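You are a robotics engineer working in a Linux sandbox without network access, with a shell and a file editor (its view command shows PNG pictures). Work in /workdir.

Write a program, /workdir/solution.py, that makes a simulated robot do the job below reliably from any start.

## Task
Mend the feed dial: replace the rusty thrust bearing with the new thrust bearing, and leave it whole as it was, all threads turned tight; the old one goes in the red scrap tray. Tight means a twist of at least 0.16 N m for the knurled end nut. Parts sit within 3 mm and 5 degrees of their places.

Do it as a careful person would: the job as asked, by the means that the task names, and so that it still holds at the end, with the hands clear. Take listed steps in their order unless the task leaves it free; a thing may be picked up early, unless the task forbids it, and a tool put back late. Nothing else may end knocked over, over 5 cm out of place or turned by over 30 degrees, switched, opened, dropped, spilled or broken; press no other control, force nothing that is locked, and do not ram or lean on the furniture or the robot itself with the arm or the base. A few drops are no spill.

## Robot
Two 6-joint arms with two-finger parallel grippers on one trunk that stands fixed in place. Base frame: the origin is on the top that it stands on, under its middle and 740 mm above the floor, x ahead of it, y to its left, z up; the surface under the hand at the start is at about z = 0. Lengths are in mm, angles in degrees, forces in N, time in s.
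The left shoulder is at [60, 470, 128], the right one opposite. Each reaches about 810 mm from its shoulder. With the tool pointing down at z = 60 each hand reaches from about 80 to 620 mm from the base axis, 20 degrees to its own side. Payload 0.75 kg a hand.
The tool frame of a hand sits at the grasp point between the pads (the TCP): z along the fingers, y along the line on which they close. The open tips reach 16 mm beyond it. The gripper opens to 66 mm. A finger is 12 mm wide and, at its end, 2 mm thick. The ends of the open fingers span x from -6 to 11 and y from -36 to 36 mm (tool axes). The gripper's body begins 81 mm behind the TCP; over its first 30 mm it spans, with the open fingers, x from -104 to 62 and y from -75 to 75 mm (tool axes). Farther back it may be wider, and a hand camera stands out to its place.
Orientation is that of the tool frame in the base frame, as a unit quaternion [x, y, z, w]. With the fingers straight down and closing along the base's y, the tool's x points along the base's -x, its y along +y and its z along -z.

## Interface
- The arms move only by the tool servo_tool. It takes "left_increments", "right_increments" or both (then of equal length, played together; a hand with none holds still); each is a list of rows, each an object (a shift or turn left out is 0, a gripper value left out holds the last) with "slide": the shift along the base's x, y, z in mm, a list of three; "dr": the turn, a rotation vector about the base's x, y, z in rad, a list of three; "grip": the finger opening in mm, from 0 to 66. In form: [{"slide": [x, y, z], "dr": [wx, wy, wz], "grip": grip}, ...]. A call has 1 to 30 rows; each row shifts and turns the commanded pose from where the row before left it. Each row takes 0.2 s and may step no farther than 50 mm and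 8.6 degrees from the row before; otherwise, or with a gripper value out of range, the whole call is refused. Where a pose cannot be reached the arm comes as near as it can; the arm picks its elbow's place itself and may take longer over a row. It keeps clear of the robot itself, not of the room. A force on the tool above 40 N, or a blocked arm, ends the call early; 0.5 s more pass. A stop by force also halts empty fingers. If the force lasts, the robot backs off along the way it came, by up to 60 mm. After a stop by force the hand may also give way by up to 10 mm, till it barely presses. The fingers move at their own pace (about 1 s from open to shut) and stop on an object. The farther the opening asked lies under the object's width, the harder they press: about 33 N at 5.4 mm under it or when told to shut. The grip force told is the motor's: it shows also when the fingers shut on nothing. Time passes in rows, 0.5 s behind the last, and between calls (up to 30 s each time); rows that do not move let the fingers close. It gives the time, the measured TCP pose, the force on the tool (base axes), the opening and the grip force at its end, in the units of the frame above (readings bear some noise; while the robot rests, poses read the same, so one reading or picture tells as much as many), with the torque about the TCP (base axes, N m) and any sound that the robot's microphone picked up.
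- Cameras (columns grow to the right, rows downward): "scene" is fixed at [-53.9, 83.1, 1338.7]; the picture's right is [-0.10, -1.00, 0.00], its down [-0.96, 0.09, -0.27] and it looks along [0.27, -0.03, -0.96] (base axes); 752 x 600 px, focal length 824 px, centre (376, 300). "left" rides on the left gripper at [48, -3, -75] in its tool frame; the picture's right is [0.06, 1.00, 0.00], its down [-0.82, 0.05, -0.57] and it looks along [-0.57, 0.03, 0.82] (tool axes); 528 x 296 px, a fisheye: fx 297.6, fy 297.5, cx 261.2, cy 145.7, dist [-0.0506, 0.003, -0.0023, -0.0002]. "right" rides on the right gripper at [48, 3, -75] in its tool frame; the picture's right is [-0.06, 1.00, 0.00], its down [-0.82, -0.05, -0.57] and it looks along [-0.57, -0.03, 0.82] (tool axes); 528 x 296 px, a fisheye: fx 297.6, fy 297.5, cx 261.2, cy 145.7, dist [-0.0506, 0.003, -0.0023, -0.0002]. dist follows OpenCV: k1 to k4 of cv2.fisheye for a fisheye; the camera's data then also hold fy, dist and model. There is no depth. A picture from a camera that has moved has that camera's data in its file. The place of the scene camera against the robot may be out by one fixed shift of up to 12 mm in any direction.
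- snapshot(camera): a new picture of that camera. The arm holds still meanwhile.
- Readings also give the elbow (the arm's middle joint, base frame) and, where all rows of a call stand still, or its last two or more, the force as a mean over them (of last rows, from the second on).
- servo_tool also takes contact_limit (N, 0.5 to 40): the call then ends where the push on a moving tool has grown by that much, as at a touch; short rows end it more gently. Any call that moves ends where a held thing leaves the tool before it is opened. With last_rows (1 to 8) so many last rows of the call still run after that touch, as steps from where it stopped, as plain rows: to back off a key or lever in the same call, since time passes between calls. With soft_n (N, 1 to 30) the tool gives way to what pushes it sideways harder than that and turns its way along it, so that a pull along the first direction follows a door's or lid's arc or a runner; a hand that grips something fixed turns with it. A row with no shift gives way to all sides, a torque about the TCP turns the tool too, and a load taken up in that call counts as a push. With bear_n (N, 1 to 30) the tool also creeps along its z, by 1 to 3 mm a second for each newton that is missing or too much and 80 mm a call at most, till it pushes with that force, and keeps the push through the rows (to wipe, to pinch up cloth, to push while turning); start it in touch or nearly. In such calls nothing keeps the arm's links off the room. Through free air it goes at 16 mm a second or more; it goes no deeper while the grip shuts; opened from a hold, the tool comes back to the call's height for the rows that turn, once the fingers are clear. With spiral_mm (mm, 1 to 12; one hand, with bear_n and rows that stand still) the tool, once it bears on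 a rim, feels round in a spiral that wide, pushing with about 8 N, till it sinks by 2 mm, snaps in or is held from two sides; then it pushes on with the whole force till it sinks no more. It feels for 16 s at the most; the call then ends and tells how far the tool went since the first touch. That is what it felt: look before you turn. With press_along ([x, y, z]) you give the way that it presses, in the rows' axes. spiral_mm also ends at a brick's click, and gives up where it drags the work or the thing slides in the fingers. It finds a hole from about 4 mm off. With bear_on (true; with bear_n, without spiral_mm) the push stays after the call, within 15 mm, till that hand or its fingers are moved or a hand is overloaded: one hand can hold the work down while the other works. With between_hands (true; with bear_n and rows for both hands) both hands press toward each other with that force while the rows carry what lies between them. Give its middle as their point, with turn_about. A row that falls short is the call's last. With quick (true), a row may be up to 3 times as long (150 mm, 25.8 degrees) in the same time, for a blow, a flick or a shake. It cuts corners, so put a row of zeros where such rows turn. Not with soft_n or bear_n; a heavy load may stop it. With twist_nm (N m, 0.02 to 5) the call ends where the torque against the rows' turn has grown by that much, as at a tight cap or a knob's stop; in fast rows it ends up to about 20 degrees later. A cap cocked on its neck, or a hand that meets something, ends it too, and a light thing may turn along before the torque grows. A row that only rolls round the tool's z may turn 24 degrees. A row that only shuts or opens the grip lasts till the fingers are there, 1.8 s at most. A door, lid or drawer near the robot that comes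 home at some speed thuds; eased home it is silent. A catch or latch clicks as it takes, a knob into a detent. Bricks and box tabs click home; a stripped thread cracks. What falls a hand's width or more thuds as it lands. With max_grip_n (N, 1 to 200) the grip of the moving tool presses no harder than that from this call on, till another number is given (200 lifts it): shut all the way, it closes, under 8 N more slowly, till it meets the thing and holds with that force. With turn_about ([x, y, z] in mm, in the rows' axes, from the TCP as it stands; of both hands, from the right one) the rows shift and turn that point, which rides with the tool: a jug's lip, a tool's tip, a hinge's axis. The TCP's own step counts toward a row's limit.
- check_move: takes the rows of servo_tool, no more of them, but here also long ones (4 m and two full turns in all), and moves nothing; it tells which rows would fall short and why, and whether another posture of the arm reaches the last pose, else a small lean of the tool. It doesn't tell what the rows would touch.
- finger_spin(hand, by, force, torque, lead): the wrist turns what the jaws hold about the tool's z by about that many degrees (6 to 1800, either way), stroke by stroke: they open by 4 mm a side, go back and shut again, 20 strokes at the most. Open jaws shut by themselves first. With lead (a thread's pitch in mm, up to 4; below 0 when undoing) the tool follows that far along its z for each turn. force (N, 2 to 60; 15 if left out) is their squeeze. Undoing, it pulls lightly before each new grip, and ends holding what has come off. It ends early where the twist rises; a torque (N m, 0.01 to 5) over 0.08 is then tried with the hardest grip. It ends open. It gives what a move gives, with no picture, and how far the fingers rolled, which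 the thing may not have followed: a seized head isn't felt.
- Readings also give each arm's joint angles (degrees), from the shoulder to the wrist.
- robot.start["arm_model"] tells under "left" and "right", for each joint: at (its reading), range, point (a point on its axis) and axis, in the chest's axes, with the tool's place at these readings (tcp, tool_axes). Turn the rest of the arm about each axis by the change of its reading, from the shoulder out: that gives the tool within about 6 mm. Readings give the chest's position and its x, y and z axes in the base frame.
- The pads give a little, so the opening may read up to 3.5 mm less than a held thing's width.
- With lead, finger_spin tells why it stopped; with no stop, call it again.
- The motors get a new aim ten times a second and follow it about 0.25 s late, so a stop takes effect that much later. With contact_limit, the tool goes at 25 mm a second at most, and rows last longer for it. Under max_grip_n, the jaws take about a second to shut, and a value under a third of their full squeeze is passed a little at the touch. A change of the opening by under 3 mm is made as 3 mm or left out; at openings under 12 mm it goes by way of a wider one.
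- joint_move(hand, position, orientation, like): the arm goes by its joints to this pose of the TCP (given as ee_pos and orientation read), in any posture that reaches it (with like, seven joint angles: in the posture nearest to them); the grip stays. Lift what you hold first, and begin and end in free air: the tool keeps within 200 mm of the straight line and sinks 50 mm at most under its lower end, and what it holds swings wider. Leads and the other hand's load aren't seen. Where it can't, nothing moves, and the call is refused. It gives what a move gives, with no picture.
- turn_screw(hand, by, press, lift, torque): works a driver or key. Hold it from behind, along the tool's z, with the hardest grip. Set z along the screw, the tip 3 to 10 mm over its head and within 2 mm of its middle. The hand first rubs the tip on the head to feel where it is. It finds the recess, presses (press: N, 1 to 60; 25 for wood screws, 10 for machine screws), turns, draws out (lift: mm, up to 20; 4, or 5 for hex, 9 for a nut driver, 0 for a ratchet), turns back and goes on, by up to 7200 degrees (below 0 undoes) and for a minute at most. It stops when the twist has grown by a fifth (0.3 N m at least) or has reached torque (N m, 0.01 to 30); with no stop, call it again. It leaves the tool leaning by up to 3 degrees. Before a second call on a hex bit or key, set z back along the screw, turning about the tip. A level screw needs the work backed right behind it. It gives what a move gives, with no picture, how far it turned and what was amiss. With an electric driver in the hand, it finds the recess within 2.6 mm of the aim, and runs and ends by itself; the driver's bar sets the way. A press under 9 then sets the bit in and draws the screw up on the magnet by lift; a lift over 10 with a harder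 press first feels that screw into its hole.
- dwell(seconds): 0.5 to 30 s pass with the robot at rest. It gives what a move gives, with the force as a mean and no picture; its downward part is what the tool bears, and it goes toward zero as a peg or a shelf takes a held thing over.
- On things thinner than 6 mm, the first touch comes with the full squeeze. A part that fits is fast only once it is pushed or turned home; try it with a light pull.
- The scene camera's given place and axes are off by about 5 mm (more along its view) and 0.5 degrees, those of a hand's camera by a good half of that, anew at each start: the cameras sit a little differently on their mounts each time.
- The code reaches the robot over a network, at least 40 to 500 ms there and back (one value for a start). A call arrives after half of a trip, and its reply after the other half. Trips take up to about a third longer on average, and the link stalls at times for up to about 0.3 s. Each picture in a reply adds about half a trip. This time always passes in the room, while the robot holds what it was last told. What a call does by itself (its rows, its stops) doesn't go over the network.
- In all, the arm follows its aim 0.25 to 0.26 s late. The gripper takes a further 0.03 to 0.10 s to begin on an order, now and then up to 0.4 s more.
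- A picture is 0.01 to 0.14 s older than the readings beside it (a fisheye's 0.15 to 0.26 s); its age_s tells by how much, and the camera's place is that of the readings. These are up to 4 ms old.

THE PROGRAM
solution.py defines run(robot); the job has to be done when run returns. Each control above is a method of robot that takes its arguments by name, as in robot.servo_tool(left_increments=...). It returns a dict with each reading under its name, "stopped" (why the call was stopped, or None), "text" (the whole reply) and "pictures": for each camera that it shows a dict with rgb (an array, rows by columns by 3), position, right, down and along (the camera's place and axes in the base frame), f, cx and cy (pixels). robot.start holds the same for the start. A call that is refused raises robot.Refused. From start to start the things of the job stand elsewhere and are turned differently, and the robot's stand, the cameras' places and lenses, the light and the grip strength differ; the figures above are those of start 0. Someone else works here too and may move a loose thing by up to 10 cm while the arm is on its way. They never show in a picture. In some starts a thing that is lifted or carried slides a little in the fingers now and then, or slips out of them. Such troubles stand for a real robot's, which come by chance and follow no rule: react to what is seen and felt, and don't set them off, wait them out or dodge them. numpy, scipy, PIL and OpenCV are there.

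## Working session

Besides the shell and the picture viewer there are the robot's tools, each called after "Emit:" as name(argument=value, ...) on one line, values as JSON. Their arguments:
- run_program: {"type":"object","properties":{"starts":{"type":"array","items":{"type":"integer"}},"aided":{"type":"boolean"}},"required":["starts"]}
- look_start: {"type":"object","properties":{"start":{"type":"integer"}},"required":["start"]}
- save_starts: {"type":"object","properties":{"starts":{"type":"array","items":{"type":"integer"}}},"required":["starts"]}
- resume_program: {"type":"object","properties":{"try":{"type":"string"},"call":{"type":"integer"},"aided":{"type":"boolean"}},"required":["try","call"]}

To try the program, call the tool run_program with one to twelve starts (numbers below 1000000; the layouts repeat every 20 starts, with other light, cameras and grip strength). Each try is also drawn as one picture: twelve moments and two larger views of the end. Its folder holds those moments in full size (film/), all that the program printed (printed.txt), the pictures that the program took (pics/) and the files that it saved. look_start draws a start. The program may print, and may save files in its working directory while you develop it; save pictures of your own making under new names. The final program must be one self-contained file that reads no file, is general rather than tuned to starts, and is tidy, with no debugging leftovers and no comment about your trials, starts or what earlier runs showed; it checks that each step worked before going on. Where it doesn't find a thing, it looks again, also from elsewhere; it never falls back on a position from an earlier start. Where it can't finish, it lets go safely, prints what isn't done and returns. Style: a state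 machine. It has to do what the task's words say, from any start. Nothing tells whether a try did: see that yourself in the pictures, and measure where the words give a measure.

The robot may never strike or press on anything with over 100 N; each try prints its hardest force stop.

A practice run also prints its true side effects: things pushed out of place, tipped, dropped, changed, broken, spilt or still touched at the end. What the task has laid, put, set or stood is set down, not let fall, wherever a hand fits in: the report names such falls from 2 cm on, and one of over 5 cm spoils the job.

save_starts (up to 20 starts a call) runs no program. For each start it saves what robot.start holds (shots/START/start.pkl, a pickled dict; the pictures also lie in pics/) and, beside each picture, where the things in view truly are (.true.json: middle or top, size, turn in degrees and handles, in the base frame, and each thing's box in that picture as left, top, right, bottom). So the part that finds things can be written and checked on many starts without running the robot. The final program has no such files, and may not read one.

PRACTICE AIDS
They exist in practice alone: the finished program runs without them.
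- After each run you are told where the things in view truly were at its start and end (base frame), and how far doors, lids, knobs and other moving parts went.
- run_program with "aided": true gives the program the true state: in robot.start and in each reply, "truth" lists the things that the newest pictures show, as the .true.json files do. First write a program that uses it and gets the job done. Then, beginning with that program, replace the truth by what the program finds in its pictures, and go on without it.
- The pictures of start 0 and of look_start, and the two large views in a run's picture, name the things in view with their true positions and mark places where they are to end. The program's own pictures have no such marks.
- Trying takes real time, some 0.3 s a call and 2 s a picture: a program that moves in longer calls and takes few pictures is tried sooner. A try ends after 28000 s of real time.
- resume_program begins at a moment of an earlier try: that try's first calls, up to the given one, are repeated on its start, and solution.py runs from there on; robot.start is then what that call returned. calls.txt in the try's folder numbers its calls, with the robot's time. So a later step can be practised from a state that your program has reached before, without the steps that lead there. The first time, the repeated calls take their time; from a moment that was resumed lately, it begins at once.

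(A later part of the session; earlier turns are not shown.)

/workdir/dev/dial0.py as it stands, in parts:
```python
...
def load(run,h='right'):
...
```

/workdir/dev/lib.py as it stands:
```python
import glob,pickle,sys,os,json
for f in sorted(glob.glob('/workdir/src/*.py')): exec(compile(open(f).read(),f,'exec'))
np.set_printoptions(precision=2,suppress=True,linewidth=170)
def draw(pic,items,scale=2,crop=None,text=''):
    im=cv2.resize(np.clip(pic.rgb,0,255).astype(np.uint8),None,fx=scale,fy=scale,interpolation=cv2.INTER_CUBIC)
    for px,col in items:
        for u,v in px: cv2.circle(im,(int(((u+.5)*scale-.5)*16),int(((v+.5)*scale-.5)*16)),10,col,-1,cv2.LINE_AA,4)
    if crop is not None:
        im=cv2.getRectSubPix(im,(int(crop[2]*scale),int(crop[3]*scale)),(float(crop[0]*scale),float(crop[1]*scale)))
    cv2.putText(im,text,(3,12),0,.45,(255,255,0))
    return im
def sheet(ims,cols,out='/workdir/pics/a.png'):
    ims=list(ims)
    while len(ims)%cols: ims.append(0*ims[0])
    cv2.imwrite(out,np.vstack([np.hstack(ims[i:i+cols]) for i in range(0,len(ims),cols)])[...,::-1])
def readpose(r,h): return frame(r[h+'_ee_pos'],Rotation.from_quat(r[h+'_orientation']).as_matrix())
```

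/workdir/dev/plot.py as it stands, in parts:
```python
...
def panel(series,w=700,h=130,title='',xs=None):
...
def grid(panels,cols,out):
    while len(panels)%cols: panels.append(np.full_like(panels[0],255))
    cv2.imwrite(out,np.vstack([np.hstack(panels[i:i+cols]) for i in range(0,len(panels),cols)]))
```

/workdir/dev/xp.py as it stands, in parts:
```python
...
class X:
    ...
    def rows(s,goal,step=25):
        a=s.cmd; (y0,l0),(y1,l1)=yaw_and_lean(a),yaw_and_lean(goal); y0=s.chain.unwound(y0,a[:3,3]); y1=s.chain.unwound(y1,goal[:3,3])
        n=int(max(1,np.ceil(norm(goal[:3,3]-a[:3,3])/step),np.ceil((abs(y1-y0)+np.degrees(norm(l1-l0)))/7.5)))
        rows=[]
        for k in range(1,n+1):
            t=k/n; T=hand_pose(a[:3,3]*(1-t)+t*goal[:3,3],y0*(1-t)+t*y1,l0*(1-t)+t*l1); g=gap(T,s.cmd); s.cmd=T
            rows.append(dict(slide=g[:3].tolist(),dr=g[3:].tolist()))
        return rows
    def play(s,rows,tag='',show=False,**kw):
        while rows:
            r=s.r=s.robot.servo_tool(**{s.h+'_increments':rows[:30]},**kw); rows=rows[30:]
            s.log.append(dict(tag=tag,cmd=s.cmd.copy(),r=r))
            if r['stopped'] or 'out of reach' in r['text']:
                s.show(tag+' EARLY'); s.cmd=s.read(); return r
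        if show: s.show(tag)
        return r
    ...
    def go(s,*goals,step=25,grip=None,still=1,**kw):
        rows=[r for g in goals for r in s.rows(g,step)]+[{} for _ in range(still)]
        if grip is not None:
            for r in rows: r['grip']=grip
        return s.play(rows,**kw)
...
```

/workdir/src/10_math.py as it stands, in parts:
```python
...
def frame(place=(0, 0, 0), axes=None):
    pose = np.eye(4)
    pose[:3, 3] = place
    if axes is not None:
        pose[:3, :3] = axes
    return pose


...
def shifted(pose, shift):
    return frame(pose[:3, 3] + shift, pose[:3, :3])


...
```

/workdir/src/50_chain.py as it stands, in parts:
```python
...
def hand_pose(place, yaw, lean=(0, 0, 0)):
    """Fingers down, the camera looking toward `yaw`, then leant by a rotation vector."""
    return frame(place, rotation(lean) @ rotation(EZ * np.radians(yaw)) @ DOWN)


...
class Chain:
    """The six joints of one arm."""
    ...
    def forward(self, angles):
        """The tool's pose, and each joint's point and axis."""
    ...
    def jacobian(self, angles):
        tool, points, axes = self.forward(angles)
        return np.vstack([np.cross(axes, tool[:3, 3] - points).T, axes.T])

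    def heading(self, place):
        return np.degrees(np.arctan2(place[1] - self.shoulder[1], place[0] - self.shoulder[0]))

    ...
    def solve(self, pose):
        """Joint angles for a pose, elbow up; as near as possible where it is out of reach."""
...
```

View /workdir/start0/pics/000_scene.png

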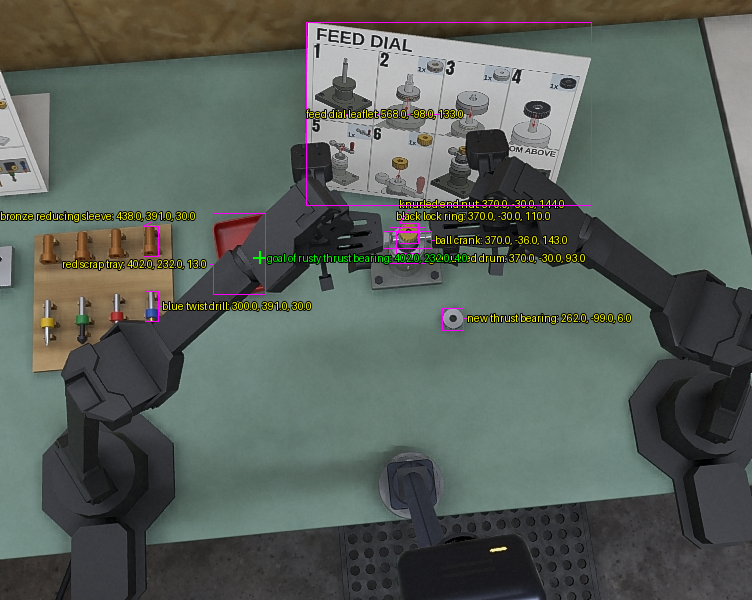

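```bash
cd /workdir && cat dev/ba2.py dev/mont.py dev/zoom.py dev/plot.py; python3 -c "
import pickle
print({k:round(float(v),2) for k,v in pickle.load(open('dev/g2.pkl','rb')).items()})
"; ls shots/0 shots/0/pics; python3 - <<'E'
import json,glob
for s in range(20):
    d=json.load(open(f'/workdir/shots/{s}/pics/000_scene.true.json'))
    if s==0: print(json.dumps(d)[:2500])
    T=d if isinstance(d,list) else d.get('things',d)
    print(s,[(t['name'][:9],[round(v) for v in t.get('centre',t.get('top',[0,0]))[:2]]) for t in T if any(k in t['name'] for k in ('end nut','new','tray','leaflet'))])
E
```

```text
import sys; sys.path.insert(0,'/workdir/dev')
from ba import *
from cal2 import feats
import copy
def joint(runs,G,mk,g,use,iters=5,lens_sd=(1,1,1,.01),kmax=99):
    """runs: list of dict(chain,views[read,p,mount,dial,...]); one solve for geometry, lens, mount and joint model"""
    names=list(G); nG=len(names); g0=np.array([G[n][0] for n in names]); sg=np.array([G[n][1] for n in names])
    for R in runs:
        for v in R['views']: v['H'],sd,nm=feats(R['chain'],dict(v,r=v['l']['r'],cmd=v['l']['cmd']),use); v['f0']=(v['p'].focal.copy(),v['p'].centre.copy(),list(v['p'].dist)); v.setdefault('jit',np.zeros(6))
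        R['sd']=np.r_[sd,2,2,2,np.radians([.3]*3),lens_sd]; R['nm']=nm; nt=len(sd); R['x']=np.zeros(nt+10)
    nR=nt+10
    def setlens(v,x):
        p=v['p']; f,c,d=v['f0']; p.focal=f*(1+x[0]/100); p.centre=c+x[1:3]; p.dist=[d[0]+x[3],*d[1:]]
    for it in range(iters):
        A=np.diag(np.r_[1/sg**2,np.concatenate([1/R['sd']**2 for R in runs])]); b=np.r_[(g0-[g[n] for n in names])/sg**2,np.concatenate([-R['x']/R['sd']**2 for R in runs])]; sh=[]; jit=[]
        for i,R in enumerate(runs):
            x=R['x']
            for v in R['views']:
                p,dial=v['p'],v['dial']; setlens(v,x[-4:]); shape=mk(g,v)
                f=fit_shape(p,shape,dial,spread(1,.5),(),(1.5,)); sh.append(f.share); p.pose=dial@inverse(f.pose)@p.pose
                tool=nudged(v['read'],v['H']@x[:nt]); cam=tool@nudged(v['mount'],x[nt:nt+6]); d0=gap(p.pose,cam)
                eye=carry(inverse(dial),p.pose[:3,3]); pitch=2.5*max(norm(eye)-40,80)/p.focal[0]; pts,tg=shape.edges(eye,pitch)
                W=carry(dial,pts); px=p.project(W); ok=~shape.hides(pts,eye)&p.shows(px); pts,tg,px,W=pts[ok],tg[ok],px[ok],W[ok]
                n=unit(p.project(carry(dial,pts+.1*tg))-px)[:,::-1]*(1,-1); o,c=nearest_edges(p,px,n,1.5); w=.3*c**2/(c**2+25)*(c>2.5)/(1+(o/.6)**2)**2
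                dn=lambda q:((q-px)*n).sum(1)
                Jc=np.stack([dn(p.lens(carry(inverse(nudged(p.pose,e)),W)))/e.sum() for e in np.diag([.01]*3+[1e-4]*3)],1); J=np.zeros((len(pts),len(b)))
                for j,nmj in enumerate(names):
                    p2,_=mk({**g,nmj:g[nmj]+1e-4},v).edges(eye,pitch)
                    if len(p2)==len(ok): J[:,j]=dn(p.project(carry(dial,p2[ok])))/1e-4
                o0=nG+i*nR; Lv=lever(cam[:3,3]-tool[:3,3]); J[:,o0:o0+nt]=Jc@Lv@v['H']; J[:,o0+nt:o0+nt+6]=Jc@np.kron(np.eye(2),tool[:3,:3])
                for j in range(4): setlens(v,x[-4:]+1e-4*np.eye(4)[j]); J[:,o0+nt+6+j]=dn(p.project(W))/1e-4
                setlens(v,x[-4:]); r=o+Jc@d0; Jj=Jc@Lv; M=np.linalg.inv(Jj.T@(w[:,None]*Jj)+np.linalg.inv(spread(.25,.06))); B=Jj.T*w
                Jr=J-Jj@(M@(B@J)); A+=J.T@(w[:,None]*Jr); b+=Jr.T@(w*r); jit.append(M@(B@r)); v['jit']=jit[-1]
        d=np.linalg.solve(A,b); g={n:g[n]+x for n,x in zip(names,d)}
        for i,R in enumerate(runs): R['x']=R['x']+d[nG+i*nR:nG+(i+1)*nR]
        print('share %.3f'%np.mean(sh),'jit',np.std(jit,0)*[1,1,1,57,57,57])
    print({n:round(float(x),2) for n,x in g.items()})
    for R in runs:
        x=R['x']; nm=np.array(R['nm']); print(*[f'{u}{x[:nt][nm==u]}' for u in use],'mount',x[nt:nt+3],np.degrees(x[nt+3:nt+6]),'lens',x[-4:-1],round(x[-1],4))
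        m=R['views'][0]['mount']; print('  tip moves by',carry(nudged(m,x[nt:nt+6])@inverse(m),[5,0,16])-[5,0,16])
    return g
if __name__=='__main__':
    g=pickle.load(open('dev/g.pkl','rb')); out=pickle.load(open('dev/cal.pkl','rb')); runs=[]
    for run,(m,rows) in out.items():
        L,mount,V=load(run); views=[]
        for v in rows:
            if v['k']>36: continue
            p,read,l=V[v['k']]; p.pose=v['true']@mount; views.append(dict(v,p=p,l=l))
        runs.append(dict(chain=Chain(m,frame((0,0,128))),views=views))
    G['dr']=(28,1)
    g=joint(runs,G,lambda g,v:(lambda a:a[0]+a[1])(build(g)),g,'off base flex'.split(),6)
    pickle.dump(g,open('dev/g2.pkl','wb'))
import sys
from PIL import Image, ImageDraw
def mont(files,out,cols=3,scale=1.0,crop=None):
    ims=[Image.open(f).convert('RGB') for f in files]
    if crop: ims=[i.crop(crop) for i in ims]
    w,h=[int(v*scale) for v in ims[0].size]
    W=Image.new('RGB',(w*cols,h*((len(ims)+cols-1)//cols)))
    for k,(i,f) in enumerate(zip(ims,files)):
        i=i.resize((w,h),Image.BICUBIC); ImageDraw.Draw(i).text((2,2),f.split('/')[-1][:-4],fill=(255,255,0))
        W.paste(i,((k%cols)*w,(k//cols)*h))
    W.save(out)
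if __name__=='__main__':
    mont(sys.argv[4:],sys.argv[1],int(sys.argv[2]),float(sys.argv[3]))
import sys
from PIL import Image, ImageDraw
def zoom(f,box,s,grid=10):
    im=(Image.open(f) if isinstance(f,str) else Image.fromarray(f)).convert('RGB').crop(box)
    im=im.resize((im.width*s,im.height*s),Image.BICUBIC); d=ImageDraw.Draw(im)
    if grid:
        for x in range((box[0]//grid+1)*grid,box[2],grid):
            X=(x-box[0]+.5)*s; d.line([X,0,X,6],fill=(255,255,0)); d.text((X-8,7),str(x),fill=(255,255,0))
        for y in range((box[1]//grid+1)*grid,box[3],grid):
            Y=(y-box[1]+.5)*s; d.line([0,Y,6,Y],fill=(255,255,0)); d.text((8,Y-5),str(y),fill=(255,255,0))
    return im
def row(ims,out):
    W=Image.new('RGB',(sum(i.width for i in ims),max(i.height for i in ims))); x=0
    for i in ims: W.paste(i,(x,0)); x+=i.width
    W.save(out)
import numpy as np, cv2
COL=[(200,0,0),(0,120,255),(0,160,0),(0,0,220),(160,0,160),(0,0,0)]
def panel(series,w=700,h=130,title='',xs=None):
    im=np.full((h,w,3),255,np.uint8)
    allv=np.concatenate([np.ravel(s) for s in series]); allv=allv[np.isfinite(allv)]; lo,hi=allv.min(),allv.max()
    if hi-lo<1e-9: hi=lo+1
    Y=lambda v:int(h-8-(v-lo)/(hi-lo)*(h-16))
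    if lo<0<hi: cv2.line(im,(45,Y(0)),(w,Y(0)),(200,200,200))
    for k,s in enumerate(series):
        x=np.arange(len(s)) if xs is None else np.array(xs[k]); x0,x1=(0,len(series[0])-1) if xs is None else (min(map(min,xs)),max(map(max,xs)))
        P=[(int(48+(a-x0)/max(x1-x0,1e-9)*(w-55)),Y(v)) for a,v in zip(x,s) if np.isfinite(v)]
        for a,b in zip(P,P[1:]): cv2.line(im,a,b,COL[k%6],1,cv2.LINE_AA)
        for a in P: cv2.circle(im,a,1,COL[k%6],-1)
    for v in (lo,hi): cv2.putText(im,'%.2f'%v,(0,Y(v)+4),0,.36,(0,0,0))
    cv2.putText(im,title,(w//2,10),0,.4,(0,0,0)); cv2.rectangle(im,(0,0),(w-1,h-1),(150,150,150))
    return im
def grid(panels,cols,out):
    while len(panels)%cols: panels.append(np.full_like(panels[0],255))
    cv2.imwrite(out,np.vstack([np.hstack(panels[i:i+cols]) for i in range(0,len(panels),cols)]))
{'pa': 44.23, 'pb': 60.19, 'pz': 12.33, 'fa': 44.56, 'fb': 58.91, 'bx': 32.05, 'by': 46.93, 'bR': 7.51, 'bR0': 6.58, 'bz': 18.29, 'col': 22.6, 'fl': 29.72, 'fltop': 29.8, 'dr': 27.66, 'drtop': 27.67, 'dz': 103.89, 'drfoot': 27.89, 'rr': 18.74, 'rfoot': 18.26, 'rtop': 18.51, 'hub': 15.01, 'hubtop': 14.52, 'hz': 134.73, 'nr': 13.92, 'ntop': 13.33, 'nz': 152.98, 'nh': 4.31, 'nfoot': 13.52, 'nfz': 139.95, 'wy': 34.88, 'wr': 8.01, 'wz': 134.36, 'wR': 12.04, 'hy': -50.0, 'hr': 7.12, 'htop': 3.98, 'hb': 8.98, 'nfa': 43.91, 'nfb': 58.25, 'nfz2': 10.84}
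shots/0:
pics
start.pkl

shots/0/pics:
000_left.json
000_left.png
000_left.true.json
000_right.json
000_right.png
000_right.true.json
000_scene.json
000_scene.png
000_scene.true.json
{"time_s": 0.0, "things": [{"name": "new thrust bearing", "centre": [262.0, -99.0, 6.0], "size": [34.0, 34.0, 12.0], "yaw": 177.0, "tilt": 0, "foot_top_z": [0.0, 12.0], "box": [442, 308, 463, 330]}, {"name": "graduated drum", "centre": [370.0, -30.0, 93.0], "size": [56.0, 56.0, 22.0], "yaw": -90.0, "tilt": 0, "foot_top_z": [82.0, 104.0], "box": [389, 227, 425, 263]}, {"name": "black lock ring", "centre": [370.0, -30.0, 110.0], "size": [38.0, 38.0, 12.0], "yaw": -90.0, "tilt": 0, "foot_top_z": [104.0, 116.0], "box": [396, 232, 419, 253]}, {"name": "ball crank", "centre": [370.0, -36.0, 143.0], "size": [106.0, 30.0, 54.0], "yaw": -90.0, "tilt": 0, "foot_top_z": [116.0, 170.0], "box": [383, 231, 431, 248]}, {"name": "knurled end nut", "centre": [370.0, -30.0, 144.0], "size": [28.0, 28.0, 18.0], "yaw": -90.0, "tilt": 0, "foot_top_z": [135.0, 153.0], "box": [399, 223, 418, 243]}, {"name": "red scrap tray", "top": [402.0, 232.0, 4.0], "size": [116.0, 86.0], "yaw": 7.0}, {"name": "red scrap tray", "centre": [402.0, 232.0, 13.0], "size": [130.0, 100.0, 25.0], "yaw": -173.0, "tilt": 0, "foot_top_z": [0.0, 25.0], "box": [213, 213, 265, 294]}, {"name": "feed dial leaflet", "centre": [568.0, -98.0, 133.0], "size": [420.0, 193.0, 265.0], "yaw": -103.0, "tilt": 0, "foot_top_z": [0.0, 265.0], "box": [306, 22, 591, 205]}, {"name": "blue twist drill", "centre": [300.0, 391.0, 30.0], "size": [20.0, 20.0, 98.0], "yaw": -90.0, "tilt": 90, "foot_top_z": [20.0, 40.0], "box": [145, 291, 158, 321]}, {"name": "bronze reducing sleeve", "centre": [438.0, 391.0, 30.0], "size": [24.0, 24.0, 46.0], "yaw": -90.0, "tilt":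 90, "foot_top_z": [18.0, 42.0], "box": [143, 226, 158, 256]}]}
0 [('new thrus', [262, -99]), ('knurled e', [370, -30]), ('red scrap', [402, 232]), ('red scrap', [402, 232]), ('feed dial', [568, -98])]
1 [('new thrus', [191, -11]), ('knurled e', [370, -30]), ('red scrap', [359, 223]), ('red scrap', [359, 223]), ('feed dial', [588, -138])]
2 [('new thrus', [170, -87]), ('knurled e', [370, -130]), ('red scrap', [388, 58])]
3 [('new thrus', [378, -165]), ('knurled e', [370, -30]), ('red scrap', [341, 164]), ('red scrap', [341, 164]), ('feed dial', [608, -132])]
4 [('new thrus', [109, 45]), ('knurled e', [320, -80]), ('red scrap', [341, 100])]
5 [('new thrus', [238, -106]), ('knurled e', [320, -180]), ('red scrap', [324, 84]), ('feed dial', [617, -222])]
6 [('new thrus', [375, 41]), ('knurled e', [370, -80]), ('red scrap', [214, 96]), ('red scrap', [214, 96]), ('feed dial', [626, -190])]
7 [('new thrus', [175, -136]), ('knurled e', [320, -80]), ('red scrap', [297, 157]), ('red scrap', [297, 157]), ('feed dial', [600, -26])]
8 [('new thrus', [171, 119]), ('knurled e', [320, -80]), ('red scrap', [303, 117]), ('red scrap', [303, 117]), ('feed dial', [536, -87])]
9 [('new thrus', [298, -83]), ('knurled e', [370, -30]), ('red scrap', [149, 41]), ('red scrap', [149, 41]), ('feed dial', [582, -9])]
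10 [('new thrus', [202, 66]), ('knurled e', [320, -30]), ('red scrap', [391, 215]), ('red scrap', [391, 215]), ('feed dial', [509, -136])]
11 [('new thrus', [238, -48]), ('knurled e', [370, -80]), ('red scrap', [387, 163]), ('red scrap', [387, 163]), ('feed dial', [603, -181])]
12 [('new thrus', [320, -26]), ('knurled e', [370, -130]), ('red scrap', [406, 109])]
13 [('new thrus', [222, -217]), ('knurled e', [320, -180]), ('red scrap', [325, -39])]
14 [('new thrus', [262, -106]), ('knurled e', [370, -130]), ('red scrap', [424, 94])]
15 [('new thrus', [269, 108]), ('knurled e', [320, 20]), ('red scrap', [395, 181]), ('red scrap', [395, 181]), ('feed dial', [585, -29])]
16 [('new thrus', [269, 3]), ('knurled e', [370, -30]), ('red scrap', [323, 147]), ('red scrap', [323, 147]), ('feed dial', [604, 78])]
17 [('new thrus', [463, -43]), ('knurled e', [370, -130]), ('red scrap', [442, 112])]
18 [('new thrus', [390, 81]), ('knurled e', [370, -30]), ('red scrap', [269, 125]), ('red scrap', [269, 125]), ('feed dial', [587, -120])]
19 [('new thrus', [293, 19]), ('knurled e', [370, -80]), ('red scrap', [241, 165]), ('red scrap', [241, 165]), ('feed dial', [572, -136])]
```

```bash
cd /workdir && cat > solution.py <<'E'
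import sys; sys.path.insert(0,'/workdir/dev')
from xp import *
def run(robot):
    dial=np.array([t['centre'] for t in robot.start['truth'] if t['name']=='knurled end nut'][0])*[1,1,0]
    out=[]
    for h,s in (('right',1),('left',-1)):
        x=X(robot,h); ch=x.chain
        if h=='right':
            l=X(robot,'left'); l.go(hand_pose((250,300,300),-40),step=40); keep=l
        else: x=keep
        def jgo(q,n,tag,still=0):
            q0=ch.solve(x.cmd); rows=[]
            for k in range(1,n+1):
                T=ch.forward(q0+(q-q0)*k/n)[0]; g=gap(T,x.cmd); x.cmd=T; rows.append(dict(slide=g[:3].tolist(),dr=g[3:].tolist()))
            x.play(rows+[{} for _ in range(still)]); out.append(dict(h=h,tag=tag,qc=q,r=x.r,cmd=x.cmd.copy()))
        for i,p in enumerate([(250,-60*s,230),(230,-60*s,60),(230,-240*s,60),(170,-150*s,200)][:4 if s>0 else 2]):
            x.go(shifted(x.cmd,EZ*max(0,220-x.cmd[2,3])),hand_pose((*p[:2],230),ch.heading(p)),hand_pose(p,ch.heading(p)),step=40); q=ch.solve(x.cmd); d=np.radians([2,2.5,-3,3,3,3])
            for n in (1,3,8):
                for sg in (1,-1):
                    jgo(q-sg*d,2,(i,'back',sg,n)); jgo(q,n,(i,'arrive',sg,n))
            if i<2:
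                for k in range(1,21): jgo(q+d*k*.06,1,(i,'creep',1,k))
                for k in range(19,-4,-1): jgo(q+d*k*.06,1,(i,'creep',-1,k))
        x.go(shifted(x.cmd,EZ*max(0,220-x.cmd[2,3])),hand_pose((250,-300*s,300),40*s),step=40)
    pickle.dump((robot.start['arm_model'],out),open('log.pkl','wb'))
E
```

```text
(no output)
```

Emit:
run_program(starts=[0,18], aided=true)

```text
start 0: the program ran to its end; ended at 247 s after 253 calls; force stops 0; side effects: none; picture: runs/006_start0/film.png
truly, at the start (base frame, mm): new thrust bearing middle [262.0, -99.0, 6.0], turned 177.0 degrees; graduated drum middle [370.0, -30.0, 93.0], turned -90.0 degrees; black lock ring middle [370.0, -30.0, 110.0], turned -90.0 degrees; ball crank middle [370.0, -36.0, 143.0], turned -90.0 degrees; knurled end nut middle [370.0, -30.0, 144.0], turned -90.0 degrees; red scrap tray top [402.0, 232.0, 4.0], turned 7.0 degrees; red scrap tray middle [402.0, 232.0, 13.0], turned -173.0 degrees; feed dial leaflet middle [568.0, -98.0, 133.0], turned -103.0 degrees; blue twist drill middle [300.0, 391.0, 30.0], turned -90.0 degrees; bronze reducing sleeve middle [438.0, 391.0, 30.0], turned -90.0 degrees
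truly, at the end (base frame, mm): new thrust bearing middle [262.0, -99.0, 6.0], turned 177.0 degrees; graduated drum middle [370.0, -30.0, 93.0], turned -90.0 degrees; black lock ring middle [370.0, -30.0, 110.0], turned -90.0 degrees; ball crank middle [370.0, -36.0, 143.0], turned -90.0 degrees; knurled end nut middle [370.0, -30.0, 144.0], turned -90.0 degrees; red scrap tray top [402.0, 232.0, 4.0], turned 7.0 degrees; blue twist drill middle [300.0, 391.0, 30.0], turned -90.0 degrees; red bar stop middle [309.0, 447.0, 30.0], turned -90.0 degrees; red scrap tray middle [402.0, 232.0, 13.0], turned -173.0 degrees; green countersink middle [309.0, 503.0, 30.0], turned -90.0 degrees; bronze reducing sleeve middle [438.0, 447.0, 30.0], turned -90.0 degrees; tooling board middle [355.0, 475.0, 15.0], turned -90.0 degrees; yellow center drill middle [311.0, 559.0, 30.0], turned -90.0 degrees; bronze reducing sleeve middle [438.0, 503.0, 30.0], turned -90.0 degrees; bronze reducing sleeve middle [438.0, 559.0, 30.0], turned -90.0 degrees; feed dial leaflet middle [568.0, -98.0, 133.0], turned -103.0 degrees

start 18: the program ran to its end; ended at 265 s after 253 calls; force stops 0; side effects: none; picture: runs/006_start18/film.png
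truly, at the start (base frame, mm): new thrust bearing middle [390.0, 81.0, 6.0], turned 93.0 degrees; graduated drum middle [370.0, -30.0, 93.0], turned -90.0 degrees; black lock ring middle [370.0, -30.0, 110.0], turned -90.0 degrees; ball crank middle [370.0, -36.0, 143.0], turned -90.0 degrees; knurled end nut middle [370.0, -30.0, 144.0], turned -90.0 degrees; red scrap tray top [269.0, 125.0, 4.0], turned 40.0 degrees; red scrap tray middle [269.0, 125.0, 13.0], turned -140.0 degrees; feed dial leaflet middle [587.0, -120.0, 133.0], turned -83.0 degrees; blue twist drill middle [300.0, 391.0, 30.0], turned -90.0 degrees; bronze reducing sleeve middle [438.0, 391.0, 30.0], turned -90.0 degrees; red bar stop middle [309.0, 447.0, 30.0], turned -90.0 degrees
truly, at the end (base frame, mm): new thrust bearing middle [390.0, 81.0, 6.0], turned 93.0 degrees; graduated drum middle [370.0, -30.0, 93.0], turned -90.0 degrees; black lock ring middle [370.0, -30.0, 110.0], turned -90.0 degrees; ball crank middle [370.0, -36.0, 143.0], turned -90.0 degrees; knurled end nut middle [370.0, -30.0, 144.0], turned -90.0 degrees; red scrap tray top [269.0, 125.0, 4.0], turned 40.0 degrees; blue twist drill middle [300.0, 391.0, 30.0], turned -90.0 degrees; red bar stop middle [309.0, 447.0, 30.0], turned -90.0 degrees; bronze reducing sleeve middle [438.0, 391.0, 30.0], turned -90.0 degrees; red scrap tray middle [269.0, 125.0, 13.0], turned -140.0 degrees; green countersink middle [309.0, 503.0, 30.0], turned -90.0 degrees; bronze reducing sleeve middle [438.0, 447.0, 30.0], turned -90.0 degrees; tooling board middle [355.0, 475.0, 15.0], turned -90.0 degrees; yellow center drill middle [311.0, 559.0, 30.0], turned -90.0 degrees; bronze reducing sleeve middle [438.0, 503.0, 30.0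], turned -90.0 degrees; bronze reducing sleeve middle [438.0, 559.0, 30.0], turned -90.0 degrees
```

```bash
cd /workdir && cat > dev/fr1.py <<'E'
import sys; sys.path.insert(0,'/workdir/dev')
from lib import *
from plot import *
P=[]
for run in ('006_start0','006_start18'):
    m,out=pickle.load(open(f'runs/{run}/log.pkl','rb'))
    for h in ('right','left'):
        ch=Chain(m[h],frame(out[0]['r']['chest position'])); O=[o for o in out if o['h']==h]
        for o in O:
            o['q']=ch.solve(readpose(o['r'],h)); o['lag']=np.degrees(o['q']-o['qc'])*[1,1,-1,1,1,1]; o['qj']=np.array(o['r'][h+'_joint angles'])[JOINTS]
        print(run,h,'q-qj',np.mean([np.degrees(o['q'])-o['qj'] for o in O],0),np.std([np.degrees(o['q'])-o['qj'] for o in O],0))
        for i in range(4):
            A={o['tag'][2:]:o for o in O if o['tag'][:2]==(i,'arrive')}
            if not A: continue
            print(' pose',i,np.degrees(A[1,1]['qc']).round())
            for n in (1,8): print('   n',n,'centre',(A[1,n]['lag']+A[-1,n]['lag'])/2,'half',(A[-1,n]['lag']-A[1,n]['lag'])/2)
        if h=='right':
          C=[o for o in O if o['tag'][:2]==(0,'creep')]
          for j in range(6): P.append(panel([[np.degrees(o['q'][j]-C[0]['qc'][j]) for o in C],[np.degrees(o['qc'][j]-C[0]['qc'][j]) for o in C]],w=400,h=150,title=f'{run[-2:]} J{j+1}'))
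grid(P,3,'pics/a.png')
E
python3 dev/fr1.py
```

```text
006_start0 right q-qj [-0.01  0.07 -0.1   0.    0.03 -0.  ] [0.04 0.05 0.06 0.05 0.07 0.06]
 pose 0 [65. 19. 64.  0. 97. -0.]
   n 1 centre [-0.52  0.17 -0.24  0.96  0.35 -0.36] half [-0.05  0.9   0.91  0.32  0.62  0.25]
   n 8 centre [-0.4   0.32 -0.15  0.95  0.5  -0.4 ] half [0.12 1.   0.83 0.16 0.61 0.14]
 pose 1 [67. 23. 91.  0. 66. -0.]
   n 1 centre [-0.51 -0.21 -0.95  1.16  0.15 -1.01] half [0.08 0.7  0.55 0.12 0.53 0.37]
   n 8 centre [-0.43 -0.26 -1.    0.99  0.11 -0.89] half [0.12 0.77 0.45 0.22 0.3  0.07]
 pose 2 [ 54.  -4. 129.   0.  55.  -0.]
   n 1 centre [-0.59 -0.75 -0.41  1.14  0.71 -1.26] half [0.24 0.61 0.6  0.21 0.35 0.45]
   n 8 centre [-0.71 -0.89 -0.49  1.05  0.88 -1.25] half [0.17 0.41 0.41 0.18 0.3  0.17]
 pose 3 [ 71.  -4. 100.   0.  84.  -0.]
   n 1 centre [-0.57  0.05  0.18  1.02  0.69 -0.61] half [-0.17  0.82  0.69  0.28  0.38 -0.27]
   n 8 centre [-0.55 -0.14 -0.09  0.97  0.63 -0.5 ] half [0.11 0.67 0.67 0.33 0.46 0.08]
006_start0 left q-qj [-0.03 -0.02  0.04 -0.   -0.02 -0.05] [0.04 0.05 0.07 0.05 0.07 0.06]
 pose 0 [65. 19. 64. -0. 97. -0.]
   n 1 centre [-0.22  0.23 -0.13  0.84  0.73 -0.11] half [0.04 0.82 0.43 0.15 0.06 0.32]
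   n 8 centre [-0.44  0.26 -0.17  1.06  0.6  -0.22] half [0.13 0.75 0.51 0.28 0.2  0.34]
 pose 1 [67. 23. 92. -0. 66. -0.]
   n 1 centre [-0.53 -0.24 -0.83  1.07  0.28 -1.02] half [-0.11  0.54  0.25  0.17  0.16  0.15]
   n 8 centre [-0.32 -0.18 -0.85  1.12  0.37 -0.79] half [0.15 0.64 0.42 0.19 0.15 0.2 ]
006_start18 right q-qj [ 0.02  0.    0.01 -0.01 -0.01  0.01] [0.04 0.05 0.07 0.05 0.07 0.06]
 pose 0 [65. 19. 64. -0. 97. -0.]
   n 1 centre [-0.4   0.24 -0.17  1.03  0.58 -0.33] half [-0.12  0.67  0.38  0.31  0.19  0.13]
   n 8 centre [-0.38  0.38  0.08  1.03  0.68 -0.36] half [0.02 0.9  0.55 0.34 0.38 0.16]
 pose 1 [67. 23. 92. -0. 66. -0.]
   n 1 centre [-0.38 -0.32 -1.15  0.93  0.05 -0.78] half [-0.16  0.92  0.56  0.34  0.32 -0.12]
   n 8 centre [-0.5  -0.36 -1.11  1.18  0.06 -0.87] half [0.16 0.92 0.5  0.1  0.34 0.17]
 pose 2 [ 54.  -4. 129.  -0.  55.  -0.]
   n 1 centre [-0.98 -1.06 -0.62  1.2   0.8  -1.55] half [0.09 0.54 0.46 0.08 0.46 0.1 ]
   n 8 centre [-0.88 -1.   -0.67  1.3   0.71 -1.43] half [0.04 0.62 0.49 0.11 0.34 0.11]
 pose 3 [ 71.  -4. 100.  -0.  84.  -0.]
   n 1 centre [-0.67 -0.09 -0.05  1.02  0.59 -0.61] half [0.06 0.65 0.48 0.28 0.33 0.28]
   n 8 centre [-0.5  -0.2  -0.09  0.75  0.56 -0.36] half [0.07 0.64 0.41 0.17 0.21 0.09]
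006_start18 left q-qj [-0.   -0.03  0.05  0.   -0.03 -0.01] [0.03 0.05 0.07 0.04 0.07 0.06]
 pose 0 [65. 19. 64.  0. 97. -0.]
   n 1 centre [-0.41  0.42 -0.06  0.99  0.53 -0.2 ] half [0.03 0.97 0.61 0.23 0.32 0.26]
   n 8 centre [-0.52  0.26 -0.35  1.1   0.27 -0.34] half [ 0.2   0.77  0.34 -0.01  0.18  0.45]
 pose 1 [67. 23. 92.  0. 66. -0.]
   n 1 centre [-0.45 -0.36 -1.09  1.    0.04 -0.75] half [-0.06  0.76  0.35  0.35  0.08  0.09]
   n 8 centre [-0.4  -0.13 -0.95  0.99  0.04 -0.83] half [ 0.02  0.99  0.66  0.36  0.48 -0.04]
```

View /workdir/pics/a.png

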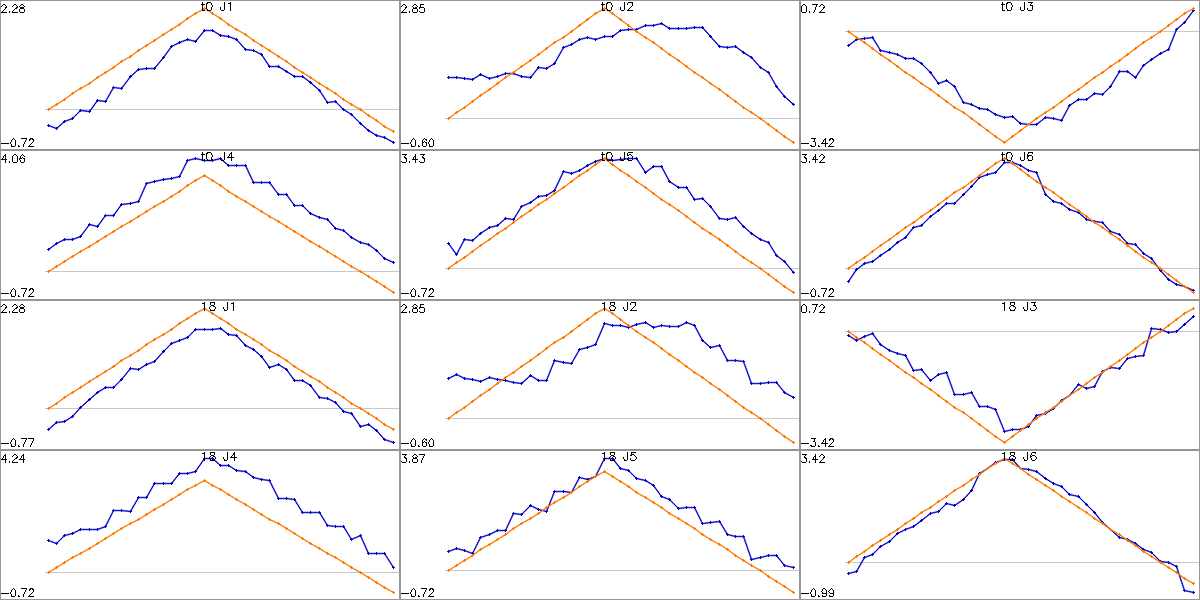

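```bash
cd /workdir && cat > dev/fr2.py <<'E'
import sys; sys.path.insert(0,'/workdir/dev')
from lib import *
for run in ('006_start0','006_start18'):
    m,out=pickle.load(open(f'runs/{run}/log.pkl','rb'))
    st=pickle.load(open(f'shots/{run[9:]}/start.pkl','rb'))
    for h in ('right','left'):
        ch=Chain(m[h],frame(out[0]['r']['chest position'])); O=[o for o in out if o['h']==h]
        r0=readpose(st,h); c0=hand_pose(r0[:3,3],0); print(run,h,'start',r0[:3,3],st[h+'_force'],st[h+'_wrist_torque'])
        for i in range(4):
            A=[o for o in O if o['tag'][:2]==(i,'arrive')]
            if not A: continue
            L=[];F=[]
            for o in A:
                cmd=frame(o['cmd'][:3,3],o['cmd'][:3,:3]@r0[:3,:3].T@c0[:3,:3]); L.append(gap(readpose(o['r'],h),cmd)); F.append(np.r_[o['r'][h+'_force'],np.array(o['r'][h+'_wrist_torque'])*1000])
            J=ch.jacobian(A[0]['qc']); L=np.array(L); dq=np.degrees(np.linalg.solve(J,L.T).T); tq=np.array(F)@J/1000
            print('  ',i,'cart',L.mean(0)*[1,1,1,57,57,57],'joint',dq.mean(0),'F',np.mean(F,0)[:3],'stiff',[round(float(np.polyfit(dq[:,j],tq[:,j],1)[0]),2) for j in range(6)])
E
python3 dev/fr2.py
```

```text
006_start0 right start [ 269.8 -104.   319.3] [-0.2, 0.2, 0.3] [0.01, 0.01, 0.03]
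   0 cart [-0.47 -1.77 -3.13 -1.15  0.67  0.32] joint [-0.1   0.58 -0.28  0.13  1.03 -0.41] F [ 0.85  1.7  -0.47] stiff [-0.58, -1.15, 5.48, 0.26, -5.48, -0.04]
   1 cart [-2.05 -4.9  -2.85 -1.15  0.66  0.36] joint [-0.07  0.1   0.43  0.19  0.79 -0.51] F [ 0.33  1.68 -1.15] stiff [-1.65, -0.73, 7.44, 0.09, -5.89, 0.16]
   2 cart [-2.75 -4.    2.22 -0.56  0.64  0.35] joint [-0.16 -0.6   0.18  0.22  1.25 -0.63] F [ 0.58  0.7  -1.58] stiff [-0.5, -0.76, 6.56, 0.29, -5.12, 0.05]
   3 cart [-0.95 -2.13  0.48 -0.9   0.55  0.29] joint [-0.1   0.23 -0.36  0.23  1.16 -0.42] F [ 0.37  1.03 -0.68] stiff [0.59, -0.69, 4.96, 0.41, -4.3, 0.04]
006_start0 left start [272.   97.4 318.9] [-0.5, -0.5, 0.5] [-0.04, -0.04, 0.05]
   0 cart [-1.4   1.82 -2.82  1.31  0.64 -0.36] joint [ 0.05  0.59 -0.35  0.03  1.23 -0.3 ] F [ 1.07 -1.93 -0.87] stiff [-0.39, -1.38, 7.66, 0.43, -9.1, 0.06]
   1 cart [-2.82  5.48 -2.18  1.22  0.59 -0.41] joint [ 0.03 -0.08  0.58  0.08  0.85 -0.42] F [ 0.45 -0.98 -1.38] stiff [-0.03, -0.67, 7.2, 0.64, -5.18, 0.19]
006_start18 right start [278.  -78.6 319.6] [0.3, -0.7, -0.1] [0.05, -0.03, -0.04]
   0 cart [-1.05 -1.48 -2.82 -1.19  0.88  0.32] joint [-0.09  0.69 -0.51  0.3   1.28 -0.38] F [ 1.    2.22 -0.37] stiff [0.44, -0.94, 8.85, 0.47, -9.94, -0.05]
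   1 cart [-2.32 -5.6  -2.72 -1.12  0.76  0.3 ] joint [-0.12 -0.03  0.62  0.3   0.75 -0.54] F [ 0.52  1.67 -1.67] stiff [0.33, -0.15, 6.68, 0.63, -6.42, 0.11]
   2 cart [-2.7  -4.93  2.58 -0.44  0.76  0.21] joint [-0.4  -0.79  0.31  0.42  1.28 -0.85] F [ 1.32  1.22 -1.43] stiff [0.6, -0.65, 6.65, 0.96, -3.64, 0.14]
   3 cart [-0.53 -2.57  0.5  -0.81  0.54  0.13] joint [-0.2   0.12 -0.23  0.25  1.05 -0.36] F [ 0.3   1.28 -0.35] stiff [0.53, -0.43, 6.61, 0.14, -4.87, 0.03]
006_start18 left start [266.9 110.6 319.7] [0.4, 0.5, -0.2] [0.01, 0.02, -0.02]
   0 cart [-0.63  1.28 -3.73  1.16  0.78 -0.21] joint [-0.1   0.69 -0.33  0.23  1.03 -0.28] F [ 0.93 -2.   -0.18] stiff [0.49, -0.58, 7.62, 0.36, -9.48, -0.02]
   1 cart [-2.12  5.23 -2.85  1.12  0.57 -0.24] joint [-0.05  0.    0.59  0.11  0.66 -0.34] F [ 0.48 -1.22 -1.67] stiff [2.21, -0.18, 6.05, 0.46, -5.79, 0.18]
```

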